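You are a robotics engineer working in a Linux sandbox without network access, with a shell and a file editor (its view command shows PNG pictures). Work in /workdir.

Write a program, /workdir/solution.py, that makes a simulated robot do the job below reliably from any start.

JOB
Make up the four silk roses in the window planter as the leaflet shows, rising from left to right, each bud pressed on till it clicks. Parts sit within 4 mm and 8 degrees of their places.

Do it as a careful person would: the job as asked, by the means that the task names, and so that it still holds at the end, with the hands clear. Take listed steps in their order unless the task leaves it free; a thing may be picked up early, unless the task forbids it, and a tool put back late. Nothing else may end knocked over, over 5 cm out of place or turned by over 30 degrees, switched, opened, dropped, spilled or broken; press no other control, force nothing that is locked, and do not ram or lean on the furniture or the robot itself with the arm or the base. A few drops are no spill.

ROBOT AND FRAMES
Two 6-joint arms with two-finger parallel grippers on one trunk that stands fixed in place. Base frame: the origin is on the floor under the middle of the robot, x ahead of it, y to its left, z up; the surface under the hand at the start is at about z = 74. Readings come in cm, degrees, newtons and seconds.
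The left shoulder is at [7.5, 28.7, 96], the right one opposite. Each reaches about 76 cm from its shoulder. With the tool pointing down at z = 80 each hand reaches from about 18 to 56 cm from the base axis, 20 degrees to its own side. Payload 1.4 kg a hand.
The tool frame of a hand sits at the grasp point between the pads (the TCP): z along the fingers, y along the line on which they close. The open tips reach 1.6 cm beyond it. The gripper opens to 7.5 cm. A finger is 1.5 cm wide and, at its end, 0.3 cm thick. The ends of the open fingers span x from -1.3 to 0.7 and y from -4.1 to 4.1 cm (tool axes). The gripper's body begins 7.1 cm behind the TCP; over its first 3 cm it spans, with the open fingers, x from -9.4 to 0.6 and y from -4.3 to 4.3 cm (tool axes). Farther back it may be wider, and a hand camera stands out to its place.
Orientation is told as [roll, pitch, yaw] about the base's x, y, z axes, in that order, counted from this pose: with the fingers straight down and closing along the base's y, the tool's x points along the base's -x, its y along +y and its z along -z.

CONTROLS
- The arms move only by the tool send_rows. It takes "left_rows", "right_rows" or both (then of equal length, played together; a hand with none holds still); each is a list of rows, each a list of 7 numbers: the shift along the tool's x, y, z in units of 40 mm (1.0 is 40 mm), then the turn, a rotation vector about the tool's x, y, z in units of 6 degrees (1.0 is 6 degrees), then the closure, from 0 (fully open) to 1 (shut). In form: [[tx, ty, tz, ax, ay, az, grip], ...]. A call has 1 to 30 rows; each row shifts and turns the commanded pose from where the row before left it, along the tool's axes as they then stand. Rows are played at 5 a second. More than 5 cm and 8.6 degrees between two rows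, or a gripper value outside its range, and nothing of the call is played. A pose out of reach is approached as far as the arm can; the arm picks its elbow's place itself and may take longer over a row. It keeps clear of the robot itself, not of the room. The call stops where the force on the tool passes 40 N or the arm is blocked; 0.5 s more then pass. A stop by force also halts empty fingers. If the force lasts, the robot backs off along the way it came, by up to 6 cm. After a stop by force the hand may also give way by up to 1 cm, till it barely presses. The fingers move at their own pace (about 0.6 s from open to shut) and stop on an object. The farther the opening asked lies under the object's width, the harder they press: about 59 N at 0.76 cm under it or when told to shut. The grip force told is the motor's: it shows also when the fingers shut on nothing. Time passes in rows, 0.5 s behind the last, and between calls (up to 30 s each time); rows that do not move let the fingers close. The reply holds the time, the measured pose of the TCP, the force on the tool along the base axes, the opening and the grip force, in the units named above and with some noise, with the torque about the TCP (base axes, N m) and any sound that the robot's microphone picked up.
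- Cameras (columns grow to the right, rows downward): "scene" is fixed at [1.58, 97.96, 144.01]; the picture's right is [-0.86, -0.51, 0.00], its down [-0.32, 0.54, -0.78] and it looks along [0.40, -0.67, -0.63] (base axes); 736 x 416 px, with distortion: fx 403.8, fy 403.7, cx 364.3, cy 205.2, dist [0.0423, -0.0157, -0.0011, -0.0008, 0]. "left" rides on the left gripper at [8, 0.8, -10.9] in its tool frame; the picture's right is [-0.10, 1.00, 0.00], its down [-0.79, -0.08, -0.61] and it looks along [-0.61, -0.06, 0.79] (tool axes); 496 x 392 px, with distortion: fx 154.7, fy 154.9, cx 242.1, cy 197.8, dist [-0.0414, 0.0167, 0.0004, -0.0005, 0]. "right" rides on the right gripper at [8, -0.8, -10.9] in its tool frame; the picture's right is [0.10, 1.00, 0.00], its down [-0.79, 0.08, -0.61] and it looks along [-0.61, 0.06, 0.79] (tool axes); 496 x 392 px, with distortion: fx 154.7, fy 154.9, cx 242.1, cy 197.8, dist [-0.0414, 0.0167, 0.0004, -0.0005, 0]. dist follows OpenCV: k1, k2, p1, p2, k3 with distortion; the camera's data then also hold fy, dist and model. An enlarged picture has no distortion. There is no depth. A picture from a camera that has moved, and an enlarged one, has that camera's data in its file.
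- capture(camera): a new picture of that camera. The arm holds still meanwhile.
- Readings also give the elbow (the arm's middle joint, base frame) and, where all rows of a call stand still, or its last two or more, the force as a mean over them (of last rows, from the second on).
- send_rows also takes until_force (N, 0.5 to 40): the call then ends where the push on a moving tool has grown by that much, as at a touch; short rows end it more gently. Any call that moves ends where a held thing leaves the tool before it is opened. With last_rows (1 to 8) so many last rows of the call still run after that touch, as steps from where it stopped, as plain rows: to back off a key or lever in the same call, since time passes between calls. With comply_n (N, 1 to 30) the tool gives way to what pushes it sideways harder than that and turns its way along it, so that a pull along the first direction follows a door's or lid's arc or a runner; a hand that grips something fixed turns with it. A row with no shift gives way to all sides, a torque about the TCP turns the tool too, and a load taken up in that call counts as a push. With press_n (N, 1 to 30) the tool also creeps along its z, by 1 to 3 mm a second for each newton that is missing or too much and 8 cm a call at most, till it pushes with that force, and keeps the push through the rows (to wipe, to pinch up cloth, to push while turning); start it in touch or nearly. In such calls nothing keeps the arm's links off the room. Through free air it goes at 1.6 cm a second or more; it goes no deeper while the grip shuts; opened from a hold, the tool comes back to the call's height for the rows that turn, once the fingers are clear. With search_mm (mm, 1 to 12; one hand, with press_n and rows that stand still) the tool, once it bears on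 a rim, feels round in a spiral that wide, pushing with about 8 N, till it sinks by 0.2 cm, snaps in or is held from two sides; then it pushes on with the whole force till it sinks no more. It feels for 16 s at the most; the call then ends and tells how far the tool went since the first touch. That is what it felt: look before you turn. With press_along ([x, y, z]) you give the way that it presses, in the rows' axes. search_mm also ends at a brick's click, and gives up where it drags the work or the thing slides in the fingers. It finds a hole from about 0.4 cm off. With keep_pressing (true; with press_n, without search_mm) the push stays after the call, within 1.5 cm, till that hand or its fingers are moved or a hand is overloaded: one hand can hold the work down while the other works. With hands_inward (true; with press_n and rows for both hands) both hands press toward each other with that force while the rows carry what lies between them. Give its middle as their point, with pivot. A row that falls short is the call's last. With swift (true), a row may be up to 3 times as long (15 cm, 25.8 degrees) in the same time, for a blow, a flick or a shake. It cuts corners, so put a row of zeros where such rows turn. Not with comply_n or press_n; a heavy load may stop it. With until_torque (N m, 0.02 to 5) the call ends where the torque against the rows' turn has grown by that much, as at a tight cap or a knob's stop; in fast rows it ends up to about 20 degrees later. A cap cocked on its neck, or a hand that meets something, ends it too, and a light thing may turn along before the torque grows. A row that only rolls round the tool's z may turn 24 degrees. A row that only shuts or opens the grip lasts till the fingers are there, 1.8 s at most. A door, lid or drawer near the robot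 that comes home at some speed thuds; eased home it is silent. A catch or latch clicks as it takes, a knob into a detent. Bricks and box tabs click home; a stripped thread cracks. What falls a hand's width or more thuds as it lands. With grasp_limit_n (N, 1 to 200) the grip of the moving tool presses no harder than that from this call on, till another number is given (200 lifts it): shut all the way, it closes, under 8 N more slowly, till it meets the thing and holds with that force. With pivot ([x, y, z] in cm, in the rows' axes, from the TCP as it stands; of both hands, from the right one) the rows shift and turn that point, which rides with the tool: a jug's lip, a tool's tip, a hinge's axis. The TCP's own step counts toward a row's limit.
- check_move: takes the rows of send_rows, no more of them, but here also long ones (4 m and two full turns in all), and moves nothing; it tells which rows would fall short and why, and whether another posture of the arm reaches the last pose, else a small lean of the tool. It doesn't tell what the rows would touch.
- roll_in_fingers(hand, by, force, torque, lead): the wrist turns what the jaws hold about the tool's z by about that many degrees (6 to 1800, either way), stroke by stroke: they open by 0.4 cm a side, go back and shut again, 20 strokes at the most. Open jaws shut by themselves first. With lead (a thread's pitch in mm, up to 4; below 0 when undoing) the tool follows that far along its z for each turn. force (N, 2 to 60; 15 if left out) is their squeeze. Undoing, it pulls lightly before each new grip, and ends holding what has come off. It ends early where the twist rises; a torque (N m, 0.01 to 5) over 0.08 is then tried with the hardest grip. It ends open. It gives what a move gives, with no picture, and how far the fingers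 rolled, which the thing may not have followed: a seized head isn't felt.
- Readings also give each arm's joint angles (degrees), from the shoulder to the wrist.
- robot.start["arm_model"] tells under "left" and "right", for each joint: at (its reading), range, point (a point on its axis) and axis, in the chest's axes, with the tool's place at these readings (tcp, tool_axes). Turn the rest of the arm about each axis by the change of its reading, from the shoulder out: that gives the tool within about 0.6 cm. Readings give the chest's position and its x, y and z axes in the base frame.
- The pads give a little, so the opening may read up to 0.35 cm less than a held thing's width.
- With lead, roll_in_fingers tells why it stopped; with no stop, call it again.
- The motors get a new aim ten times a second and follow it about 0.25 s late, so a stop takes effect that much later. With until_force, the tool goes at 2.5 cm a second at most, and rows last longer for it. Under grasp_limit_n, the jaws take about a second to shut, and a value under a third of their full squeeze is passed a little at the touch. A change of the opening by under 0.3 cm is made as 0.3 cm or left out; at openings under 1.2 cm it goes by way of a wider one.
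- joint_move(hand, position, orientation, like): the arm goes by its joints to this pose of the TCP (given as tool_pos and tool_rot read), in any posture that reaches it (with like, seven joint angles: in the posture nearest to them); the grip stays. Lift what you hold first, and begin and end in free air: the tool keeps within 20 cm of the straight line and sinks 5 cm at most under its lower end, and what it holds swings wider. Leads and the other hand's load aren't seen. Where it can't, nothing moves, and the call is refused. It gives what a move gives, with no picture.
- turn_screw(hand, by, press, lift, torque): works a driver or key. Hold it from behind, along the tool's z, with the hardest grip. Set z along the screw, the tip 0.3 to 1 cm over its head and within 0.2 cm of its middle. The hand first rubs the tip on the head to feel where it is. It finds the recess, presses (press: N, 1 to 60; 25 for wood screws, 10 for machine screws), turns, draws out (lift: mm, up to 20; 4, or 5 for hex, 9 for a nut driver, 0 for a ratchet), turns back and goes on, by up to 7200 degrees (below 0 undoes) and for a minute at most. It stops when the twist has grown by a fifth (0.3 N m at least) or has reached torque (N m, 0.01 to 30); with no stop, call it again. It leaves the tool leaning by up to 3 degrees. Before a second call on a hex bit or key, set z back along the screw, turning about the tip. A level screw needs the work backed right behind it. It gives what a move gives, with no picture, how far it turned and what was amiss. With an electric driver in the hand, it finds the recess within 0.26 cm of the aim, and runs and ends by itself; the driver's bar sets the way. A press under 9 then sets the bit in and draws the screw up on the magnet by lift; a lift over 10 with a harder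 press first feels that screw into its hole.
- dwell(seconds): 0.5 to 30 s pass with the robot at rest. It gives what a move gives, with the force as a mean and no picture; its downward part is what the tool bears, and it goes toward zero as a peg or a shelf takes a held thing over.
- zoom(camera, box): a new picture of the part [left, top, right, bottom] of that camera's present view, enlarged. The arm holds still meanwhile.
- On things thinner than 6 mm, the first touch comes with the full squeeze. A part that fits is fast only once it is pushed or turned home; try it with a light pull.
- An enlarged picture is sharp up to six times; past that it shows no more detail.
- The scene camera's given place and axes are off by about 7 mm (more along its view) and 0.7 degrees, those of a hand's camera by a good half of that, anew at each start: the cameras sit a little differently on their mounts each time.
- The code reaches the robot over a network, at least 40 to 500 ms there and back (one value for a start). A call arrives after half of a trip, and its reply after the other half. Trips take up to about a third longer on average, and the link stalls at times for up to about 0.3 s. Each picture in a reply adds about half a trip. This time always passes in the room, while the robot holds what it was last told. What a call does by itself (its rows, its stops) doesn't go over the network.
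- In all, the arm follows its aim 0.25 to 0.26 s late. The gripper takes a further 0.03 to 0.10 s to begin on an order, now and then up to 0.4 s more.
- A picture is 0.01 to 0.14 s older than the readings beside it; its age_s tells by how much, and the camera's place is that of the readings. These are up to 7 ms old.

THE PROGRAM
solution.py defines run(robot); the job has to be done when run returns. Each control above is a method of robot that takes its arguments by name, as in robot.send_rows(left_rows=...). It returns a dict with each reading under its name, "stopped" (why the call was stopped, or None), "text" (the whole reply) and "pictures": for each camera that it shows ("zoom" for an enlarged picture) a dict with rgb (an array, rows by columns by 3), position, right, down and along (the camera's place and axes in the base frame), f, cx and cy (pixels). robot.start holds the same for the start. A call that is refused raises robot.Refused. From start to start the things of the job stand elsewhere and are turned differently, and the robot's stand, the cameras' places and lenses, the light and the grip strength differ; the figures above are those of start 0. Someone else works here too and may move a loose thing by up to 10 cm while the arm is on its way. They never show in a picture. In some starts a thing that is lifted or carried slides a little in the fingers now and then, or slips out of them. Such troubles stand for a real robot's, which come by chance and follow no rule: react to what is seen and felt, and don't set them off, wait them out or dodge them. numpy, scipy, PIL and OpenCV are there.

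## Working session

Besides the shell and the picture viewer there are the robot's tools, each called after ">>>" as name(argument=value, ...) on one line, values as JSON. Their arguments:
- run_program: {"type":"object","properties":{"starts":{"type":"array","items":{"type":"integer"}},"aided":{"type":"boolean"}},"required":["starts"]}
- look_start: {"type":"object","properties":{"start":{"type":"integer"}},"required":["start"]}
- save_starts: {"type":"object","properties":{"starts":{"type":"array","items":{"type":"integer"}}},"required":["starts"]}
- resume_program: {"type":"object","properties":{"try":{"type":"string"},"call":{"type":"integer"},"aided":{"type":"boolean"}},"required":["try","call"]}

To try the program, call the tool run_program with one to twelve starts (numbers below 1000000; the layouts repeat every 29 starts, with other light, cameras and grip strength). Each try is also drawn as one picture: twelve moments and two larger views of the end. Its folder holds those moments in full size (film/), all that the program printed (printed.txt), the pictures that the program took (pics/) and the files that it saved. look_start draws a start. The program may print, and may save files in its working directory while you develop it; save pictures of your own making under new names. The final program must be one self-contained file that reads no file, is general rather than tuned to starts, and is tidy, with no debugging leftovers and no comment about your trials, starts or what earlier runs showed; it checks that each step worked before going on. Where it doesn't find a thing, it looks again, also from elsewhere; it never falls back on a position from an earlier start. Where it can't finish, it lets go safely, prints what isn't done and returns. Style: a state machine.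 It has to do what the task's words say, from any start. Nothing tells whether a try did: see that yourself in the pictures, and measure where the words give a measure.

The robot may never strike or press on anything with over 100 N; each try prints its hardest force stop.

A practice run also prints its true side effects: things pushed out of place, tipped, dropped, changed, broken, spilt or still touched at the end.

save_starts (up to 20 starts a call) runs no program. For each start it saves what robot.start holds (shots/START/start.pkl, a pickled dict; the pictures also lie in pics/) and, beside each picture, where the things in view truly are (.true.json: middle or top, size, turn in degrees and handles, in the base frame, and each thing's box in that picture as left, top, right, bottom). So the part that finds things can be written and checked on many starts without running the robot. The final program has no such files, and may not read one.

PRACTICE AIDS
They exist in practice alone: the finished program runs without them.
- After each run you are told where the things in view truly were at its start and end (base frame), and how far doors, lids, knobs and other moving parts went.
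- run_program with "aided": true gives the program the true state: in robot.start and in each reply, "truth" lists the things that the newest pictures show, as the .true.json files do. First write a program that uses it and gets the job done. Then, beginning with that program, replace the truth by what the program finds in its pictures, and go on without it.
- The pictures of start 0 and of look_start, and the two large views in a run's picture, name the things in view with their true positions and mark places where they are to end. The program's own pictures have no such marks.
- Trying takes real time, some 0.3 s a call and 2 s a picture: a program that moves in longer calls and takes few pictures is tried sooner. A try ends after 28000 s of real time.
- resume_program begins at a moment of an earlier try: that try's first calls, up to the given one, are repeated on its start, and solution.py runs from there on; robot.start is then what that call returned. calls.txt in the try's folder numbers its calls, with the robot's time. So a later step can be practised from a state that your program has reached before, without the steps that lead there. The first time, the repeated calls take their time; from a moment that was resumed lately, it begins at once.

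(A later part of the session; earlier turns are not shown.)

View /workdir/pics/m.png

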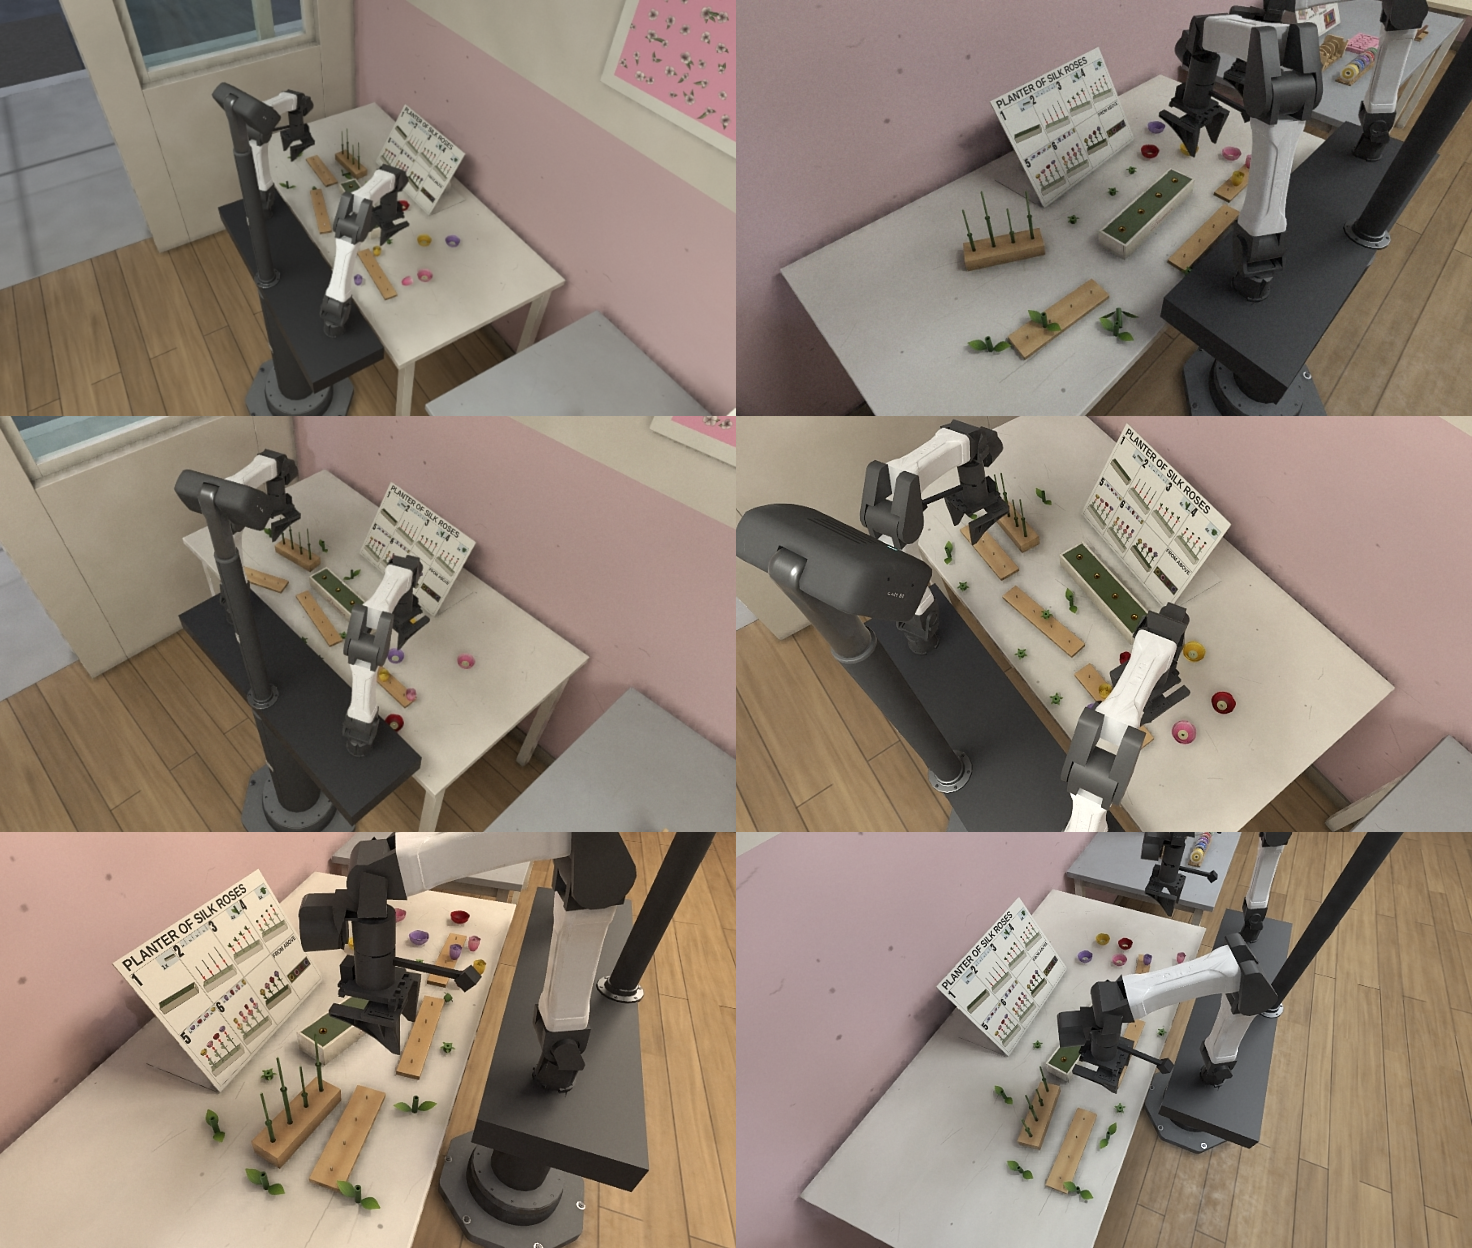

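```bash
cd /workdir; cat > solution.py <<'E'
import numpy as np, time
from scipy.spatial.transform import Rotation as Rot
R0=np.diag([-1.,1,-1])
def Rm(rpy): return Rot.from_euler('xyz',rpy,degrees=True).as_matrix()@R0
def run(robot):
    for b in ([175,105,298,175],[240,68,363,138],[200,160,323,230],[255,120,378,190]):
        robot.zoom(camera="scene", box=b)
    s=robot.start
    p=np.array(s['left_tool_pos']);R=Rm(s['left_tool_rot'])
    def go(p1,rpy,g=0,**kw):
        nonlocal p,R
        R1=Rm(rpy);p1=np.array(p1,float)
        rv=Rot.from_matrix(R.T@R1).as_rotvec()
        n=int(max(np.linalg.norm(p1-p)/3,np.degrees(np.linalg.norm(rv))/6))+1
        rows=[]
        for i in range(n):
            Ri=R@Rot.from_rotvec(rv*i/n).as_matrix()
            rows.append([*(Ri.T@(p1-p)/n/4),*(np.degrees(rv)/n/6),g])
        rows=[[float(x) for x in r] for r in rows]
        print('CHECK',robot.check_move(left_rows=rows))
        t=time.time()
        r=robot.send_rows(left_rows=rows,**kw)
        p,R=p1,R1
        print('GO',p1,rpy,n,'real',round(time.time()-t,2),r['time'],r['left_tool_pos'],r['left_tool_rot'],r['left_ft_force'],r['left_joint angles'],r['stopped'],list(r['pictures']))
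        return r
    r=go([28,45,98],[0,0,30]); print(r['text']); print(r.keys())
    go([28,45,98],[0,0,30])
    go([28,45,98],[0,0,30])
    go([30,50,84],[0,0,30])
    robot.capture(camera='left')
    robot.zoom(camera='left',box=[170,80,336,211])
    for i in range(5): go([30+.1*i+.1,50,84],[0,0,30])
    for i in range(5): go([30.5-.2*i-.2,50,84],[0,0,30])
    go([36,60,84],[0,-20,45])
    robot.capture(camera='left')
    robot.zoom(camera='left',box=[170,100,336,231])
    go([44,25,84],[0,-20,0])
    robot.capture(camera='left')
    robot.zoom(camera='left',box=[170,100,336,231])
    r=go([44,25,84],[0,-20,0],1)
    robot.capture(camera='left')
    robot.zoom(camera='left',box=[200,165,283,230])
    print(r['text'])
    r=robot.dwell(seconds=0.5); print(r['text'])
    r=robot.joint_move(hand='left',position=[40,30,100],orientation=[0,-45,0]); print(r['text'])
    robot.capture(camera='left')
    robot.capture(camera='scene')
E
```

```text
(no output)
```

>>> run_program(starts=[0])

```text
start 0: the program ran to its end; ended at 31 s after 50 calls; force stops 0; side effects: none; picture: runs/004_start0/film.png
truly, at the start (base frame, cm): window planter middle [47.2, 25.2, 76.5], turned -91.0 degrees; short rose stem middle [50.6, 57.8, 81.4], turned -93.0 degrees; leaf sprig middle [36.5, 61.0, 77.2], turned -90.0 degrees; rose calyx middle [24.8, 14.8, 74.8], turned -109.0 degrees; yellow petal ring middle [47.3, -15.2, 75.2], turned -15.0 degrees; middle rose stem middle [51.0, 66.8, 82.4], turned -93.0 degrees; leaf sprig middle [29.6, 52.5, 75.0], turned 43.0 degrees; rose calyx middle [29.1, 44.3, 74.8], turned -94.0 degrees; pink petal ring middle [41.2, 1.7, 75.2], turned 161.0 degrees; tall rose stem middle [50.4, 53.3, 83.4], turned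 -93.0 degrees; leaf sprig middle [59.3, 57.5, 76.0], turned -145.0 degrees; rose calyx middle [57.4, 8.0, 74.8], turned 92.0 degrees; red petal ring middle [65.4, 0.5, 75.2], turned 109.0 degrees; tallest rose stem middle [50.8, 62.3, 84.4], turned -93.0 degrees; leaf sprig middle [38.1, 70.9, 76.0], turned -128.0 degrees; rose calyx middle [22.7, -9.7, 74.8], turned -5.0 degrees
truly, at the end (base frame, cm): window planter middle [47.2, 25.2, 76.5], turned -91.0 degrees; short rose stem middle [50.6, 57.8, 81.4], turned -93.0 degrees; leaf sprig middle [36.5, 61.0, 77.2], turned -90.0 degrees; rose calyx middle [24.8, 14.8, 74.8], turned -109.0 degrees; yellow petal ring middle [47.3, -15.2, 75.2], turned -15.0 degrees; middle rose stem middle [51.0, 66.8, 82.4], turned -93.0 degrees; leaf sprig middle [29.6, 52.5, 75.0], turned 43.0 degrees; rose calyx middle [29.1, 44.3, 74.8], turned -94.0 degrees; pink petal ring middle [41.2, 1.7, 75.2], turned 161.0 degrees; tall rose stem middle [50.4, 53.3, 83.4], turned -93.0 degrees; leaf sprig middle [59.3, 57.5, 76.0], turned -145.0 degrees; rose calyx middle [57.4, 8.0, 74.8], turned 92.0 degrees; red petal ring middle [65.4, 0.5, 75.2], turned 109.0 degrees; tallest rose stem middle [50.8, 62.3, 84.4], turned -93.0 degrees; leaf sprig middle [38.1, 70.9, 76.0], turned -128.0 degrees; rose calyx middle [22.7, -9.7, 74.8], turned -5.0 degrees
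: 'every row is in reach', 'every row is in reach': '', 'pictures': {}}
GO [44. 25. 84.] [0, -20, 0] 1 real 0.76 27.5 [43.94, 25.11, 84.19] [-0.1, -20.2, 0.0] [-0.3, -0.1, -0.1] [7.6, 22.3, 0.0, 110.3, 27.3, 92.5, 7.1] None []
time: 27.5
left_tool_pos: [43.94, 25.11, 84.19]
left_tool_rot: [-0.1, -20.2, 0.0]
left_ft_force: [-0.3, -0.1, -0.1]
left_mean force: [-0.4, 0.34, 0.17]
left_wrist_torque: [-0.02, 0.01, -0.02]
left_gripper_width: 0.0
left_finger_force: 43.4
left_joint angles: [7.6, 22.3, 0.0, 110.3, 27.3, 92.5, 7.1]
left_elbow: [17.9, 28.4, 120.38]
right_tool_pos: [30.84, -12.54, 97.47]
right_tool_rot: [0.5, 0.0, 0.2]
right_ft_force: [0.5, 0.0, -0.3]
right_mean force: [0.01, 0.1, 0.19]
right_wrist_torque: [-0.03, -0.02, -0.02]
right_gripper_width: 7.5
right_finger_force: 0.0
right_joint angles: [30.7, 14.8, 0.0, 89.0, 76.0, 89.6, 30.5]
right_elbow: [13.5, -25.52, 121.51]
left joints allow a turn about the tool's z of: [130.0, -110.0]
chest position: [0.02, 0.0, 96.0]
chest axes: [[1.0, 0.0, 0.0], [0.0, 1.0, 0.0], [0.0, 0.0, 1.0]]
time: 29.2
left_tool_pos: [43.95, 25.11, 84.19]
left_tool_rot: [-0.1, -20.2, 0.0]
left_ft_force: [-1.1, 0.8, -0.7]
left_mean force: [-0.24, 0.12, 0.29]
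left_wrist_torque: [0.02, -0.01, 0.0]
left_gripper_width: 0.0
left_finger_force: 43.1
left_joint angles: [7.6, 22.3, 0.0, 110.3, 27.3, 92.5, 7.1]
left_elbow: [17.9, 28.4, 120.38]
right_tool_pos: [30.84, -12.54, 97.47]
right_tool_rot: [0.5, 0.0, 0.2]
right_ft_force: [0.1, 0.5, 1.3]
right_mean force: [-0.07, -0.15, 0.1]
right_wrist_torque: [0.02, 0.02, 0.01]
right_gripper_width: 7.5
right_finger_force: 0.0
right_joint angles: [30.7, 14.8, 0.0, 89.0, 76.0, 89.6, 30.5]
right_elbow: [13.5, -25.52, 121.51]
chest position: [0.02, 0.0, 96.0]
chest axes: [[1.0, 0.0, 0.0], [0.0, 1.0, 0.0], [0.0, 0.0, 1.0]]
time: 30.5
left_tool_pos: [40.36, 29.95, 100.16]
left_tool_rot: [0.1, -45.6, 0.2]
left_ft_force: [2.3, -1.1, 2.0]
left_wrist_torque: [0.0, -0.02, 0.03]
left_gripper_width: 0.0
left_finger_force: 42.8
left_joint angles: [0.3, -15.2, 0.0, 122.1, 27.5, 90.4, 0.3]
left_elbow: [1.11, 30.01, 121.5]
right_tool_pos: [30.84, -12.53, 97.47]
right_tool_rot: [0.5, 0.0, 0.2]
right_ft_force: [-0.4, -0.9, 0.8]
right_wrist_torque: [-0.04, -0.02, -0.01]
right_gripper_width: 7.5
right_finger_force: 0.0
right_joint angles: [30.7, 14.8, 0.0, 89.0, 76.0, 89.6, 30.5]
right_elbow: [13.5, -25.52, 121.51]
chest position: [0.02, 0.0, 96.0]
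chest axes: [[1.0, 0.0001, 0.0], [-0.0001, 1.0, 0.0], [0.0, 0.0, 1.0]]
```

```bash
cd /workdir; grep -E '^GO|^dict' runs/004_start0/printed.txt; grep CHECK runs/004_start0/printed.txt | sort | uniq -c; ls runs/004_start0/pics/*.png | xargs -n1 basename | tr '\n' ' '
cat > mont.py <<'E'
import sys,cv2,numpy as np
def mont(files,cols,out='/workdir/pics/m.png',scale=1.0,label=True):
    ims=[]
    for f in files:
        im=cv2.imread(f) if isinstance(f,str) else f
        if scale!=1: im=cv2.resize(im,None,fx=scale,fy=scale,interpolation=cv2.INTER_AREA if scale<1 else cv2.INTER_CUBIC)
        if isinstance(f,str) and label: cv2.putText(im,f.split('/')[-1][:-4],(3,12),0,0.45,(0,255,255),1)
        ims.append(im)
    h=max(i.shape[0] for i in ims);w=max(i.shape[1] for i in ims)
    rows=-(-len(ims)//cols)
    M=np.zeros((rows*h,cols*w,3),np.uint8)
    for k,i in enumerate(ims): M[k//cols*h:k//cols*h+i.shape[0],k%cols*w:k%cols*w+i.shape[1]]=i
    cv2.imwrite(out,M)
if __name__=='__main__':
    mont(sys.argv[3:],int(sys.argv[1]),scale=float(sys.argv[2]))
E
python3 - <<'E'
import cv2,json,numpy as np
d='/workdir/runs/004_start0/pics/'
# leaflet corners in the 2.79x zoom
K0=np.array([[1125.7,0,655.9],[0,1125.7,388.6],[0,0,1]])
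src=np.float32([[146,195],[475,26],[604,283],[0,0]])
j=json.load(open('/workdir/runs/003_start0/pics/002_zoom.json'));K2=np.array([[j['f'],0,j['cx']],[0,j['f'],j['cy']],[0,0,1]])
q=K0@np.linalg.inv(K2)@[246,106,1];src[3]=q[:2]
W,Hh=1500,1150
H=cv2.getPerspectiveTransform(src,np.float32([[0,0],[W,0],[W,Hh],[0,Hh]]))
acc=np.zeros((Hh,W,3));n=np.zeros((Hh,W,1))
for k in range(1,5):
    j=json.load(open(d+f'00{k}_zoom.json'));K=np.array([[j['f'],0,j['cx']],[0,j['f'],j['cy']],[0,0,1]])
    im=cv2.imread(d+f'00{k}_zoom.png')
    M=H@K0@np.linalg.inv(K)
    w=cv2.warpPerspective(np.ones(im.shape[:2]),M,(W,Hh))[...,None]>0.999
    acc+=cv2.warpPerspective(im,M,(W,Hh),flags=cv2.INTER_CUBIC)*w;n+=w
cv2.imwrite('/workdir/pics/leaflet.png',np.clip(acc/np.maximum(n,1)*1.45,0,255).astype(np.uint8))
E
```

```text
GO [28. 45. 98.] [0, 0, 30] 13 real 2.43 4.6 [27.77, 44.76, 98.03] [0.1, 0.0, 29.9] [-3.6, -2.2, -2.0] [-33.5, 7.6, 0.0, 96.4, 76.0, 90.1, -3.5] None []
dict_keys(['stopped', 'text', 'time', 'left_tool_pos', 'left_tool_rot', 'left_ft_force', 'left_wrist_torque', 'left_gripper_width', 'left_finger_force', 'left_joint angles', 'left_elbow', 'right_tool_pos', 'right_tool_rot', 'right_ft_force', 'right_wrist_torque', 'right_gripper_width', 'right_finger_force', 'right_joint angles', 'right_elbow', "left joints allow a turn about the tool's z of", 'chest position', 'chest axes', 'pictures'])
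GO [28. 45. 98.] [0, 0, 30] 1 real 0.8 5.6 [27.88, 44.83, 98.08] [0.1, -0.1, 30.0] [-1.2, -1.0, -1.8] [-33.5, 7.8, 0.0, 96.1, 76.0, 90.1, -3.5] None []
GO [28. 45. 98.] [0, 0, 30] 1 real 0.83 6.7 [27.88, 44.83, 98.08] [0.1, -0.1, 30.0] [-1.3, -1.8, -0.7] [-33.5, 7.8, 0.0, 96.1, 76.0, 90.1, -3.5] None []
GO [30. 50. 84.] [0, 0, 30] 6 real 1.48 8.7 [30.32, 50.0, 84.41] [0.2, -0.6, 30.0] [0.2, -0.4, 1.2] [-38.2, 24.8, 0.0, 105.9, 48.6, 90.1, -8.3] None []
GO [30.1 50.  84. ] [0, 0, 30] 1 real 0.59 10.3 [30.24, 49.97, 84.3] [0.2, -0.3, 30.0] [-1.6, -1.4, 0.6] [-38.3, 25.0, 0.0, 106.0, 48.6, 90.1, -8.3] None []
GO [30.2 50.  84. ] [0, 0, 30] 1 real 0.61 11.4 [30.26, 49.94, 84.28] [0.2, -0.3, 29.9] [-1.8, -2.2, 0.7] [-38.2, 25.1, 0.0, 106.0, 48.6, 90.1, -8.3] None []
GO [30.3 50.  84. ] [0, 0, 30] 1 real 0.53 12.4 [30.25, 49.89, 84.18] [0.1, -0.1, 29.9] [-2.0, -1.7, 0.2] [-38.2, 25.3, 0.0, 106.0, 48.6, 90.1, -8.3] None []
GO [30.4 50.  84. ] [0, 0, 30] 1 real 0.67 13.5 [30.37, 49.91, 84.16] [0.1, -0.1, 29.8] [-3.2, -2.0, 0.7] [-38.0, 25.5, 0.0, 105.7, 48.6, 90.1, -8.2] None []
GO [30.5 50.  84. ] [0, 0, 30] 1 real 0.59 14.6 [30.43, 49.99, 84.23] [0.2, -0.3, 29.8] [-2.2, -0.9, 1.5] [-38.1, 25.5, 0.0, 105.5, 48.6, 90.1, -8.3] None []
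GO [30.3 50.  84. ] [0, 0, 30] 1 real 0.53 15.6 [30.4, 50.06, 84.22] [0.2, -0.3, 29.9] [-1.7, -1.5, -0.3] [-38.2, 25.5, 0.0, 105.5, 48.6, 90.1, -8.3] None []
GO [30.1 50.  84. ] [0, 0, 30] 1 real 0.55 16.7 [30.38, 50.09, 84.23] [0.2, -0.4, 30.0] [0.5, 0.5, 0.4] [-38.3, 25.5, 0.0, 105.6, 48.6, 90.1, -8.3] None []
GO [29.9 50.  84. ] [0, 0, 30] 1 real 0.62 17.7 [30.21, 50.02, 84.13] [0.1, -0.1, 30.0] [1.7, 1.4, -0.2] [-38.3, 25.4, 0.0, 105.9, 48.5, 90.1, -8.4] None []
GO [29.7 50.  84. ] [0, 0, 30] 1 real 0.64 18.8 [29.85, 49.93, 83.94] [0.1, 0.4, 30.0] [1.4, 1.1, 0.3] [-38.6, 25.4, 0.0, 106.5, 48.4, 90.1, -8.6] None []
GO [29.5 50.  84. ] [0, 0, 30] 1 real 0.6 19.8 [29.61, 49.91, 83.82] [0.0, 0.6, 30.0] [2.7, 0.8, -0.3] [-38.8, 25.4, 0.0, 106.9, 48.3, 90.1, -8.9] None []
GO [36. 60. 84.] [0, -20, 45] 5 real 1.22 21.7 [35.87, 59.82, 84.21] [0.1, -20.0, 44.5] [-0.2, 1.4, 0.2] [-44.9, 30.1, 0.0, 98.4, 31.6, 90.0, -0.4] None []
GO [44. 25. 84.] [0, -20, 0] 12 real 1.97 25.5 [43.97, 25.08, 84.2] [-0.2, -20.3, 0.0] [1.5, -0.5, -0.1] [7.6, 22.3, 0.0, 110.3, 27.3, 92.4, 7.1] None []
GO [44. 25. 84.] [0, -20, 0] 1 real 0.76 27.5 [43.94, 25.11, 84.19] [-0.1, -20.2, 0.0] [-0.3, -0.1, -0.1] [7.6, 22.3, 0.0, 110.3, 27.3, 92.5, 7.1] None []
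     17 CHECK {'stopped': None, 'text': 'every row is in reach', 'every row is in reach': '', 'pictures': {}}
000_left.png 000_right.png 000_scene.png 001_zoom.png 002_zoom.png 003_zoom.png 004_zoom.png 014_left.png 015_zoom.png 041_left.png 042_zoom.png 045_left.png 046_zoom.png 050_left.png 051_zoom.png 054_left.png 055_scene.png 
```

View /workdir/pics/leaflet.png

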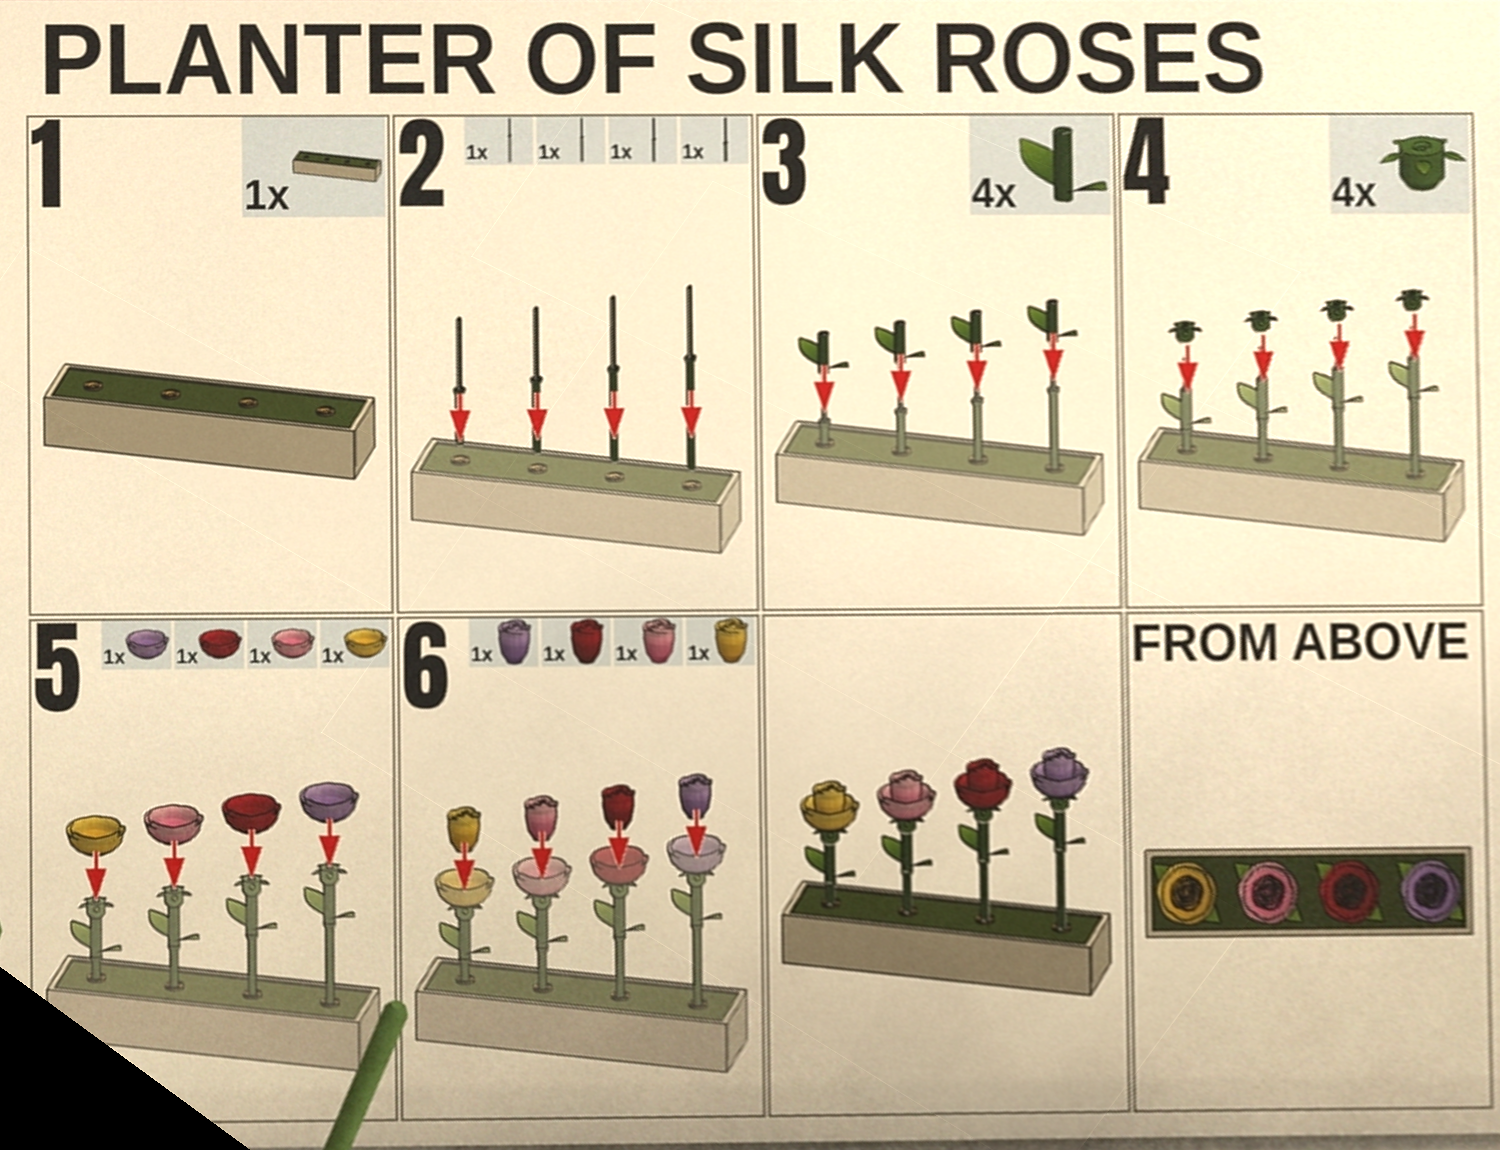

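```bash
cd /workdir/runs/004_start0/pics; python3 /workdir/mont.py 3 1 014_left.png 015_zoom.png 041_left.png 042_zoom.png 045_left.png 046_zoom.png 050_left.png 051_zoom.png 054_left.png
```

```text
(no output)
```

View /workdir/pics/m.png

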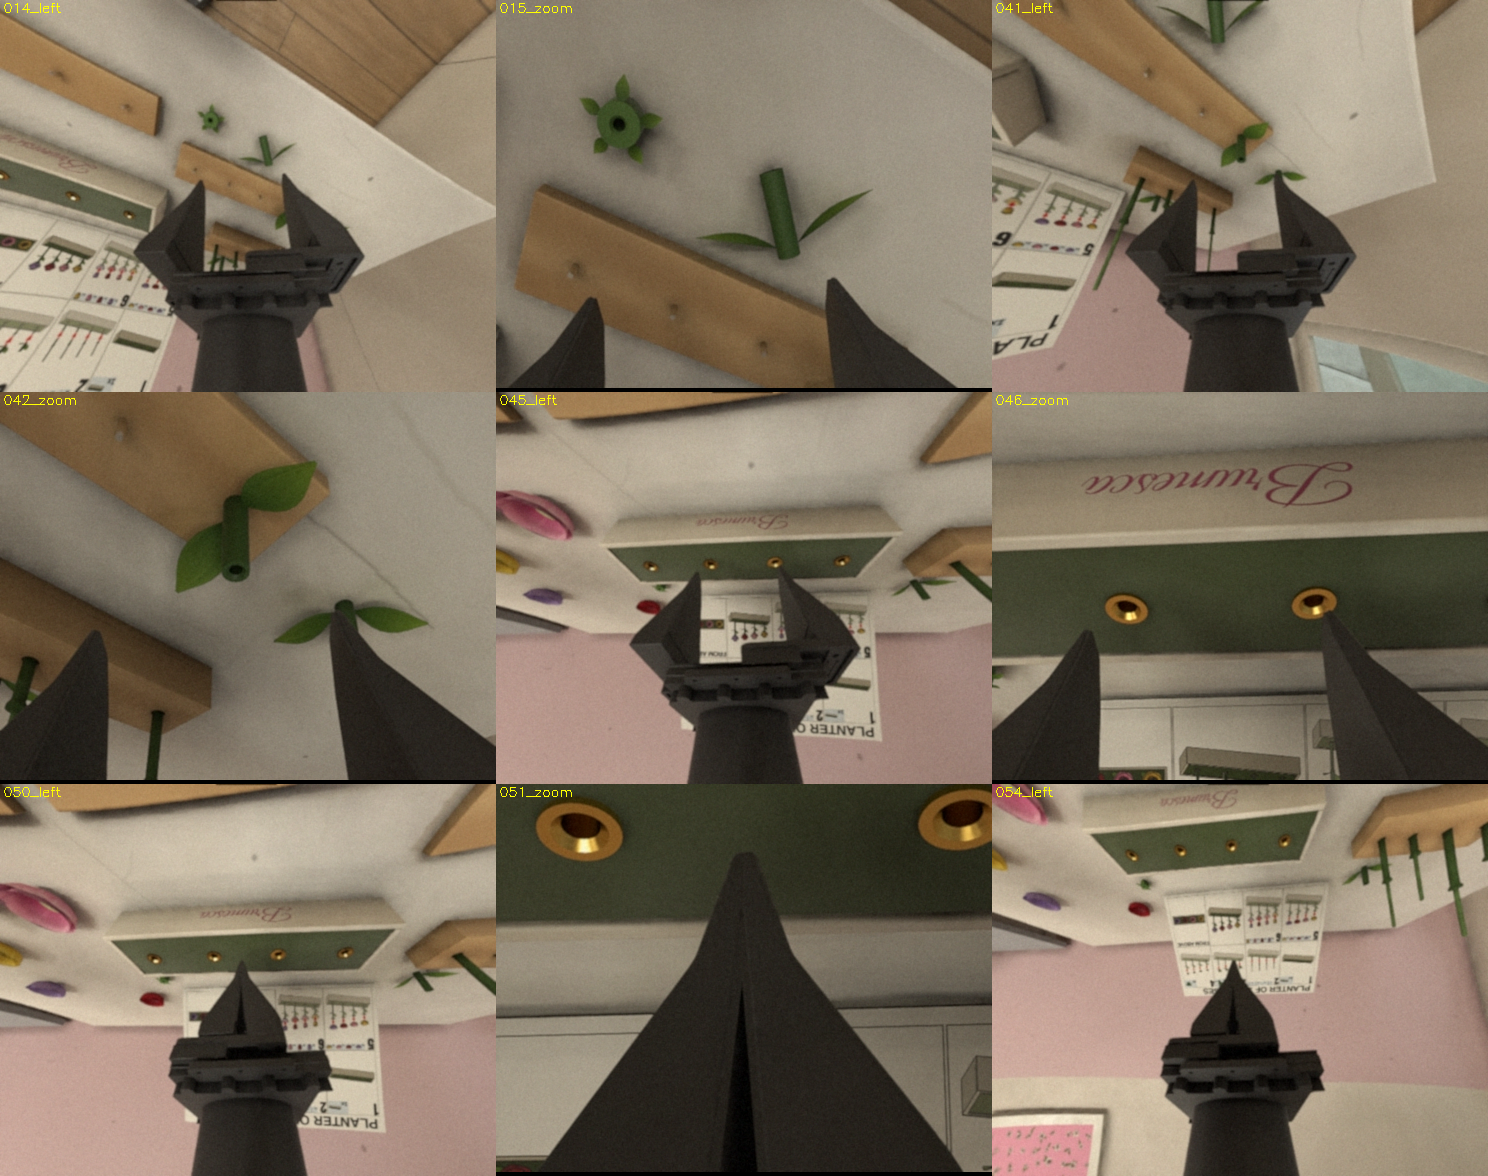

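View /workdir/runs/004_start0/pics/055_scene.png

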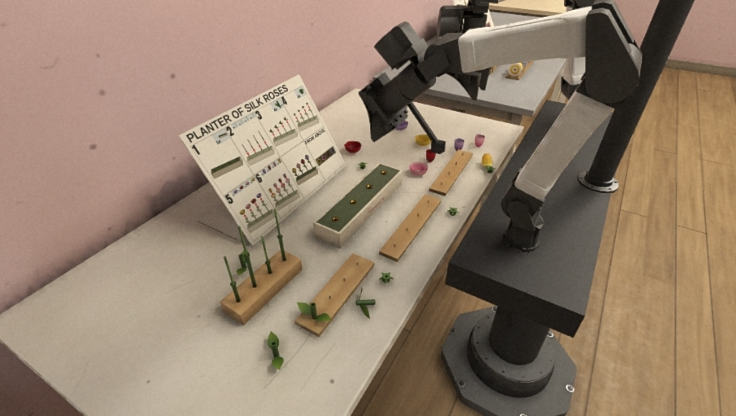

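```bash
cd /workdir; python3 - <<'E'
import pickle,numpy as np
np.set_printoptions(precision=2,suppress=True,linewidth=200)
for s in list(range(29)):
    d=pickle.load(open(f'/workdir/shots/{s}/start.pkl','rb'))
    if s<3:
      for h in('left','right'):
        m=d['arm_model'][h];P=np.array(m['point']);A=np.array(m['axis']);R=np.array(m['tool_axes']).T;t=np.array(m['tcp'])
        W=P[5]+A[5]*((P[6]-P[5])@A[5])
        e=np.cross(A[1],[0,0,1])
        def pl(v): return np.array([v@e,v[2],v@A[1]])
        u=pl(P[3]-P[1]);f=pl(P[4]-P[3]);w=pl(W-P[4])
        ang=lambda v:np.degrees(np.arctan2(v[0],v[1]))
        q=m['at']
        print(h,P[0],pl(P[1]-P[0]),np.array([np.linalg.norm(v) for v in(u,f,w)]),np.array([np.degrees(np.arctan2(e[1],e[0]))-q[0]*A[0][2],ang(u)-q[1],ang(f)-q[1]-q[3],(ang(w)-q[1]-q[3]-q[4])%360]),R.T@(t-W),np.cross(A[1],W-P[4])@A[5]/7.4,A[6]@R[:,2])
    p=d['pictures']
    from scipy.spatial.transform import Rotation as Rot
    R=np.array(d['arm_model']['left']['tool_axes']).T
    c=p['left']
    print(s,d['chest position'],d['left_tool_pos'],d['right_tool_pos'],p['scene']['position'],p['scene']['f'],p['scene']['rgb'].shape[:2],c['f'],c['rgb'].shape[:2],R.T@(c['position']-d['left_tool_pos']),R.T@c['along'])
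E
```

```text
left [ 6.   30.   -4.09] [ 2.    4.09 -0.  ] [26.4  25.23  7.4 ] [ -0.    -0.01 -13.75   0.02] [ 4.4   0.   16.63] -0.9999060047027027 -1.00002257
right [  6.   -30.    -4.09] [ 2.    4.09 -0.  ] [26.4  25.23  7.4 ] [ -0.    -0.01 -13.74 359.98] [ 4.41 -0.   16.62] 0.9994050175405405 1.00006724
0 [0.02, 0.0, 96.0] [25.72, 9.11, 100.21] [30.84, -12.54, 97.48] [  1.58  97.96 144.01] 403.8 (416, 736) 154.7 (392, 496) [  7.98   0.84 -11.05] [-0.61 -0.06  0.79]
left [ 6.   30.   -4.09] [ 2.    4.09 -0.  ] [26.4  25.22  7.4 ] [ -0.     0.02 -13.77   0.07] [ 4.39  0.   16.63] -1.0004492122567568 -0.99990901
right [  6.   -30.    -4.09] [1.99 4.09 0.  ] [26.4  25.21  7.39] [ -0.     0.03 -13.76 359.98] [ 4.4  -0.   16.64] 0.9990116729189183 0.99994358
1 [0.0, -0.0, 95.99] [25.1, 47.52, 97.36] [32.17, -9.46, 97.51] [ -35.23 -125.32  233.38] 555.9 (416, 736) 154.7 (392, 496) [  8.05   0.79 -11.04] [-0.61 -0.06  0.79]
left [ 6.   30.   -4.09] [2.   4.09 0.  ] [26.4  25.23  7.41] [ -0.     0.01 -13.77   0.01] [ 4.41 -0.   16.62] -1.0008422564324322 -1.00004244
right [  6.   -30.    -4.09] [ 2.    4.09 -0.  ] [26.4  25.23  7.4 ] [  0.    -0.   -13.75   0.03] [ 4.4  -0.   16.63] 1.0000168242162162 1.00003329
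2 [-0.0, -0.0, 96.01] [31.14, 11.64, 97.48] [30.66, -14.19, 97.78] [ -7.72  86.68 151.81] 431.5 (416, 736) 154.7 (392, 496) [  8.01   0.74 -11.03] [-0.61 -0.06  0.79]
3 [0.0, 0.01, 96.0] [28.3, 43.27, 101.1] [29.31, -15.87, 99.72] [-39.24 -83.85 219.67] 555.9 (416, 736) 154.7 (392, 496) [  7.93   0.77 -11.03] [-0.61 -0.06  0.79]
4 [-0.01, -0.01, 95.99] [27.44, 45.01, 97.3] [29.83, -14.71, 97.56] [ -2.14 -43.26 201.56] 555.9 (416, 736) 154.7 (392, 496) [  7.97   0.73 -11.03] [-0.61 -0.06  0.79]
5 [-0.0, -0.0, 96.0] [30.01, 40.23, 97.37] [34.55, -32.09, 97.57] [ 15.92  91.11 145.52] 454.4 (416, 736) 154.7 (392, 496) [  7.98   0.84 -11.06] [-0.61 -0.06  0.79]
6 [-0.0, -0.0, 96.0] [27.62, 44.85, 97.34] [32.99, -21.26, 97.44] [ 18.8   80.4  168.54] 337.8 (416, 736) 154.7 (392, 496) [  7.98   0.74 -11.  ] [-0.61 -0.06  0.79]
7 [0.0, -0.02, 96.01] [25.64, 46.77, 97.31] [26.19, -7.47, 102.18] [-28.15 -73.63 218.62] 555.9 (416, 736) 154.7 (392, 496) [  8.02   0.7  -11.05] [-0.61 -0.06  0.79]
8 [-0.0, -0.01, 96.01] [26.59, 46.25, 100.37] [29.64, -15.36, 97.47] [ -2.77  54.59 220.06] 555.9 (416, 736) 154.7 (392, 496) [  8.07   0.79 -11.01] [-0.61 -0.06  0.79]
9 [0.0, -0.0, 95.99] [25.72, 46.87, 97.18] [32.0, -9.41, 97.48] [-36.13  81.87 144.19] 541.1 (416, 736) 154.7 (392, 496) [  8.09   0.78 -11.04] [-0.61 -0.06  0.79]
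10 [-0.0, -0.01, 96.01] [26.67, 5.49, 97.64] [30.93, -24.41, 97.54] [  3.3   72.58 155.14] 447.6 (416, 736) 154.7 (392, 496) [  7.98   0.85 -11.06] [-0.61 -0.06  0.79]
11 [0.01, 0.0, 96.0] [30.54, 38.48, 97.68] [30.52, -24.71, 97.53] [-25.73 -71.48 230.9 ] 555.9 (416, 736) 154.7 (392, 496) [  8.07   0.79 -11.06] [-0.61 -0.06  0.79]
12 [0.01, 0.02, 96.0] [24.83, 47.99, 101.66] [30.73, -12.81, 99.76] [  7.41  46.49 187.86] 408.7 (416, 736) 154.7 (392, 496) [  8.05   0.73 -11.  ] [-0.61 -0.06  0.79]
13 [-0.0, 0.01, 95.99] [27.06, 45.35, 97.24] [29.77, -14.98, 97.53] [  1.83   1.86 147.9 ] 270.5 (416, 736) 154.7 (392, 496) [  7.96   0.76 -11.04] [-0.61 -0.06  0.79]
14 [0.0, 0.01, 96.02] [23.63, 48.98, 97.37] [31.67, -10.28, 97.58] [ 12.17  33.82 196.83] 555.9 (416, 736) 154.7 (392, 496) [  8.05   0.72 -11.04] [-0.61 -0.06  0.79]
15 [-0.01, 0.0, 96.0] [26.96, 45.15, 97.24] [30.01, -14.48, 97.44] [ 15.66  45.58 185.98] 401.1 (416, 736) 154.7 (392, 496) [  8.     0.74 -11.  ] [-0.61 -0.06  0.79]
16 [-0.01, -0.02, 96.0] [26.51, 45.73, 102.28] [31.34, -11.48, 97.46] [-54.44 103.19 165.28] 555.9 (416, 736) 154.7 (392, 496) [  7.95   0.88 -11.04] [-0.61 -0.06  0.79]
17 [0.01, -0.01, 95.99] [28.47, 42.84, 97.14] [33.2, -21.29, 97.42] [  -5.44 -101.18  223.51] 555.9 (416, 736) 154.7 (392, 496) [  7.94   0.8  -11.03] [-0.61 -0.06  0.79]
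18 [-0.01, 0.01, 95.99] [29.69, 40.95, 97.27] [32.68, -22.02, 97.57] [ -8.6   48.49 215.6 ] 555.9 (416, 736) 154.7 (392, 496) [  7.97   0.77 -11.04] [-0.61 -0.06  0.79]
19 [0.0, -0.01, 96.01] [28.74, 42.32, 97.23] [29.32, -15.83, 97.43] [ 11.11  81.35 198.2 ] 490.2 (416, 736) 154.7 (392, 496) [  7.98   0.71 -11.04] [-0.61 -0.06  0.79]
20 [0.01, 0.0, 95.99] [24.53, 48.51, 97.35] [26.47, -6.8, 97.47] [ -1.31 108.39 153.3 ] 433.2 (416, 736) 154.7 (392, 496) [  7.98   0.74 -11.03] [-0.61 -0.06  0.79]
21 [-0.01, 0.0, 96.0] [29.84, 40.03, 97.19] [30.0, -25.26, 97.43] [-30.2  -79.21 226.74] 555.9 (416, 736) 154.7 (392, 496) [  8.05   0.83 -11.03] [-0.61 -0.06  0.79]
22 [0.01, 0.0, 96.02] [28.8, 42.2, 97.24] [33.16, -21.21, 97.45] [ 42.76 -67.1  145.52] 429.3 (416, 736) 154.7 (392, 496) [  8.     0.86 -11.04] [-0.61 -0.06  0.79]
23 [-0.0, 0.0, 96.01] [26.51, 46.16, 97.32] [29.89, -14.72, 101.5] [ -8.97  80.04 202.15] 510.1 (416, 736) 154.7 (392, 496) [  8.03   0.86 -11.02] [-0.61 -0.06  0.79]
24 [0.01, -0.01, 95.99] [25.15, 48.14, 97.29] [32.19, -9.25, 97.58] [ 10.14  97.95 196.8 ] 500.8 (416, 736) 154.7 (392, 496) [  7.92   0.81 -11.06] [-0.61 -0.06  0.79]
25 [0.0, -0.0, 96.0] [26.14, 46.07, 102.96] [31.02, -13.04, 97.86] [ -9.9  -24.14 147.59] 456.1 (416, 736) 154.7 (392, 496) [  8.09   0.77 -11.03] [-0.61 -0.06  0.79]
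26 [-0.0, 0.01, 96.01] [27.61, 44.37, 102.77] [33.22, -21.25, 97.44] [ -3.95 -82.82 223.48] 555.9 (416, 736) 154.7 (392, 496) [  8.05   0.83 -11.07] [-0.61 -0.06  0.79]
27 [-0.0, 0.01, 95.99] [26.25, 7.07, 97.58] [32.97, -21.68, 97.56] [-48.28  80.54 174.73] 555.9 (416, 736) 154.7 (392, 496) [  8.04   0.84 -11.  ] [-0.61 -0.06  0.79]
28 [-0.0, -0.0, 96.01] [23.32, 49.19, 97.33] [26.65, -6.39, 97.47] [  1.43  18.43 222.97] 555.9 (416, 736) 154.7 (392, 496) [  7.97   0.76 -11.04] [-0.61 -0.06  0.79]
```

```bash
mkdir -p /workdir/dev && cd /workdir/dev && cat > kin.py <<'E'
import numpy as np
from scipy.spatial.transform import Rotation
import cv2

TABLE_Z = 74.0
UP = np.array([0.0, 0.0, 1.0])
TOOL_DOWN = np.diag([-1.0, 1.0, -1.0])
SIDE = {"left": 1.0, "right": -1.0}
UPPER_ARM, FOREARM, FOREARM_BEND, WRIST_LINK = 26.4, 25.23, np.radians(13.76), 7.4
WRIST_TO_TCP = np.array([4.4, 0.0, 16.63])

def unit(v):
    v = np.asarray(v, float)
    return v / (np.linalg.norm(v, axis=-1, keepdims=True) + 1e-12)

def rot(rotvec):
    return cv2.Rodrigues(np.asarray(rotvec, float))[0]

def rotvec(R):
    return Rotation.from_matrix(R).as_rotvec()

def rx(a): return rot([a, 0, 0])
def ry(a): return rot([0, a, 0])
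def rz(a): return rot([0, 0, a])

def pose(R, p):
    T = np.eye(4); T[:3, :3] = R; T[:3, 3] = p
    return T

def inv(T):
    return pose(T[:3, :3].T, -T[:3, :3].T @ T[:3, 3])

def from_rpy(rpy):
    return Rotation.from_euler('xyz', rpy, degrees=True).as_matrix() @ TOOL_DOWN

def to_rpy(R):
    return Rotation.from_matrix(R @ TOOL_DOWN).as_euler('xyz', degrees=True)

def fk(hand, q):
    """q: azimuth, shoulder, elbow, wrist pitch, wrist side, roll (radians)."""
    base = np.array([6.0, 30.0 * SIDE[hand], 96.0])
    R = rz(q[0]); p = base + R @ [2, 0, 0]
    R = R @ ry(q[1]); p = p + R[:, 2] * UPPER_ARM
    R = R @ ry(q[2]); p = p + R @ ry(-FOREARM_BEND)[:, 2] * FOREARM
    R = R @ ry(q[3]); p = p + R[:, 2] * WRIST_LINK
    R = R @ rx(q[4]) @ rz(q[5])
    return pose(R, p + R @ WRIST_TO_TCP)

def ik(hand, T):
    R = T[:3, :3]
    w = T[:3, 3] - R @ WRIST_TO_TCP - [6.0, 30.0 * SIDE[hand], 96.0]
    az = np.arctan2(w[1], w[0])
    M = rz(-az) @ R
    pitch = np.arctan2(M[0, 2], M[2, 2]) % (2 * np.pi)
    side = -np.arcsin(M[1, 2])
    roll = np.arctan2(M[1, 0], M[1, 1])
    r = np.hypot(w[0], w[1]) - 2 - WRIST_LINK * np.sin(pitch)
    h = w[2] - WRIST_LINK * np.cos(pitch)
    c = (r * r + h * h - UPPER_ARM ** 2 - FOREARM ** 2) / (2 * UPPER_ARM * FOREARM)
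    if abs(c) > 1: return None
    bend = np.arccos(c)
    sh = np.arctan2(r, h) - np.arctan2(FOREARM * np.sin(bend), UPPER_ARM + FOREARM * c)
    el = bend + FOREARM_BEND
    return np.array([az, sh, el, pitch - sh - el, side, roll])

LO = np.radians([-140, -85, 30, -86, -85, -115]); HI = np.radians([140, 115, 170, 86, 85, 115])
def reach(hand, T):
    q = ik(hand, T)
    return q is not None and (q > LO).all() and (q < HI).all()
E
cat > exp1.py <<'E'
import pickle,time
def run(robot):
    s=robot.start
    cmd={h:pose(from_rpy(s[h+'_tool_rot']),s[h+'_tool_pos']) for h in SIDE}
    data=[];t0=time.time()
    def go(h,T1,g=0):
        T=cmd[h];R=T[:3,:3];d=T1[:3,3]-T[:3,3]
        rv=rotvec(R.T@T1[:3,:3])
        n=int(max(np.linalg.norm(d)/3.5,np.degrees(np.linalg.norm(rv))/7))+1
        rows=[[float(x) for x in [*((R@rot(rv*i/n)).T@d/n/4),*(np.degrees(rv)/n/6),g]] for i in range(n)]+[[0,0,0,0,0,0,g]]*2
        r=robot.send_rows(**{h+'_rows':rows});cmd[h]=T1
        return r
    rng=np.random.default_rng(1)
    for h in SIDE:
        poses=[]
        while len(poses)<14:
            p=rng.uniform([25,10,98],[52,60,108]) if h=='left' else rng.uniform([25,-35,90],[55,5,105])
            az=np.degrees(np.arctan2(20-p[1],75-p[0]))
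            T=pose(rz(np.radians(az+rng.uniform(-25,25)))@ry(np.radians(rng.uniform(-50,-10)))@TOOL_DOWN@rz(rng.uniform(-.6,.6)),p)
            if reach(h,T): poses.append(T)
        seq=poses[:10]+[poses[0],poses[10],poses[0],poses[11],poses[0],poses[12],poses[0],poses[13],poses[0]]
        for T in seq:
            r=go(h,T)
            t=time.time()
            c=robot.capture(camera=h)['pictures'][h]
            data.append(dict(hand=h,r={k:v for k,v in r.items() if k!='pictures'},pic=c,cmd=T,dt=time.time()-t))
        if h=='left': go(h,pose(from_rpy([0,-20,40]),[25,50,100]))
    pickle.dump(data,open('data.pkl','wb'))
    print(time.time()-t0,np.mean([d['dt'] for d in data]))
E
cat kin.py exp1.py > ../solution.py
python3 - <<'E'
from kin import *
for h,p,r in (('left',[25.72, 9.11, 100.21],[-0.2, -0.2, -0.2]),('right',[30.84, -12.54, 97.48],[.5,0,.2]),('left',[43.94, 25.11, 84.19],[-0.1, -20.2, 0.0])):
    T=pose(from_rpy(r),p);q=ik(h,T);print(np.degrees(q).round(1),abs(fk(h,q)-T).max())
E
```

```text
[-40.9  10.2  88.4  81.1   0.  -40.7] 1.4210854715202004e-14
[30.7 14.8 89.  75.9 -0.4 30.5] 3.552713678800501e-15
[ -7.6  22.3 110.3  27.4  -2.5  -7.2] 7.105427357601002e-15
```

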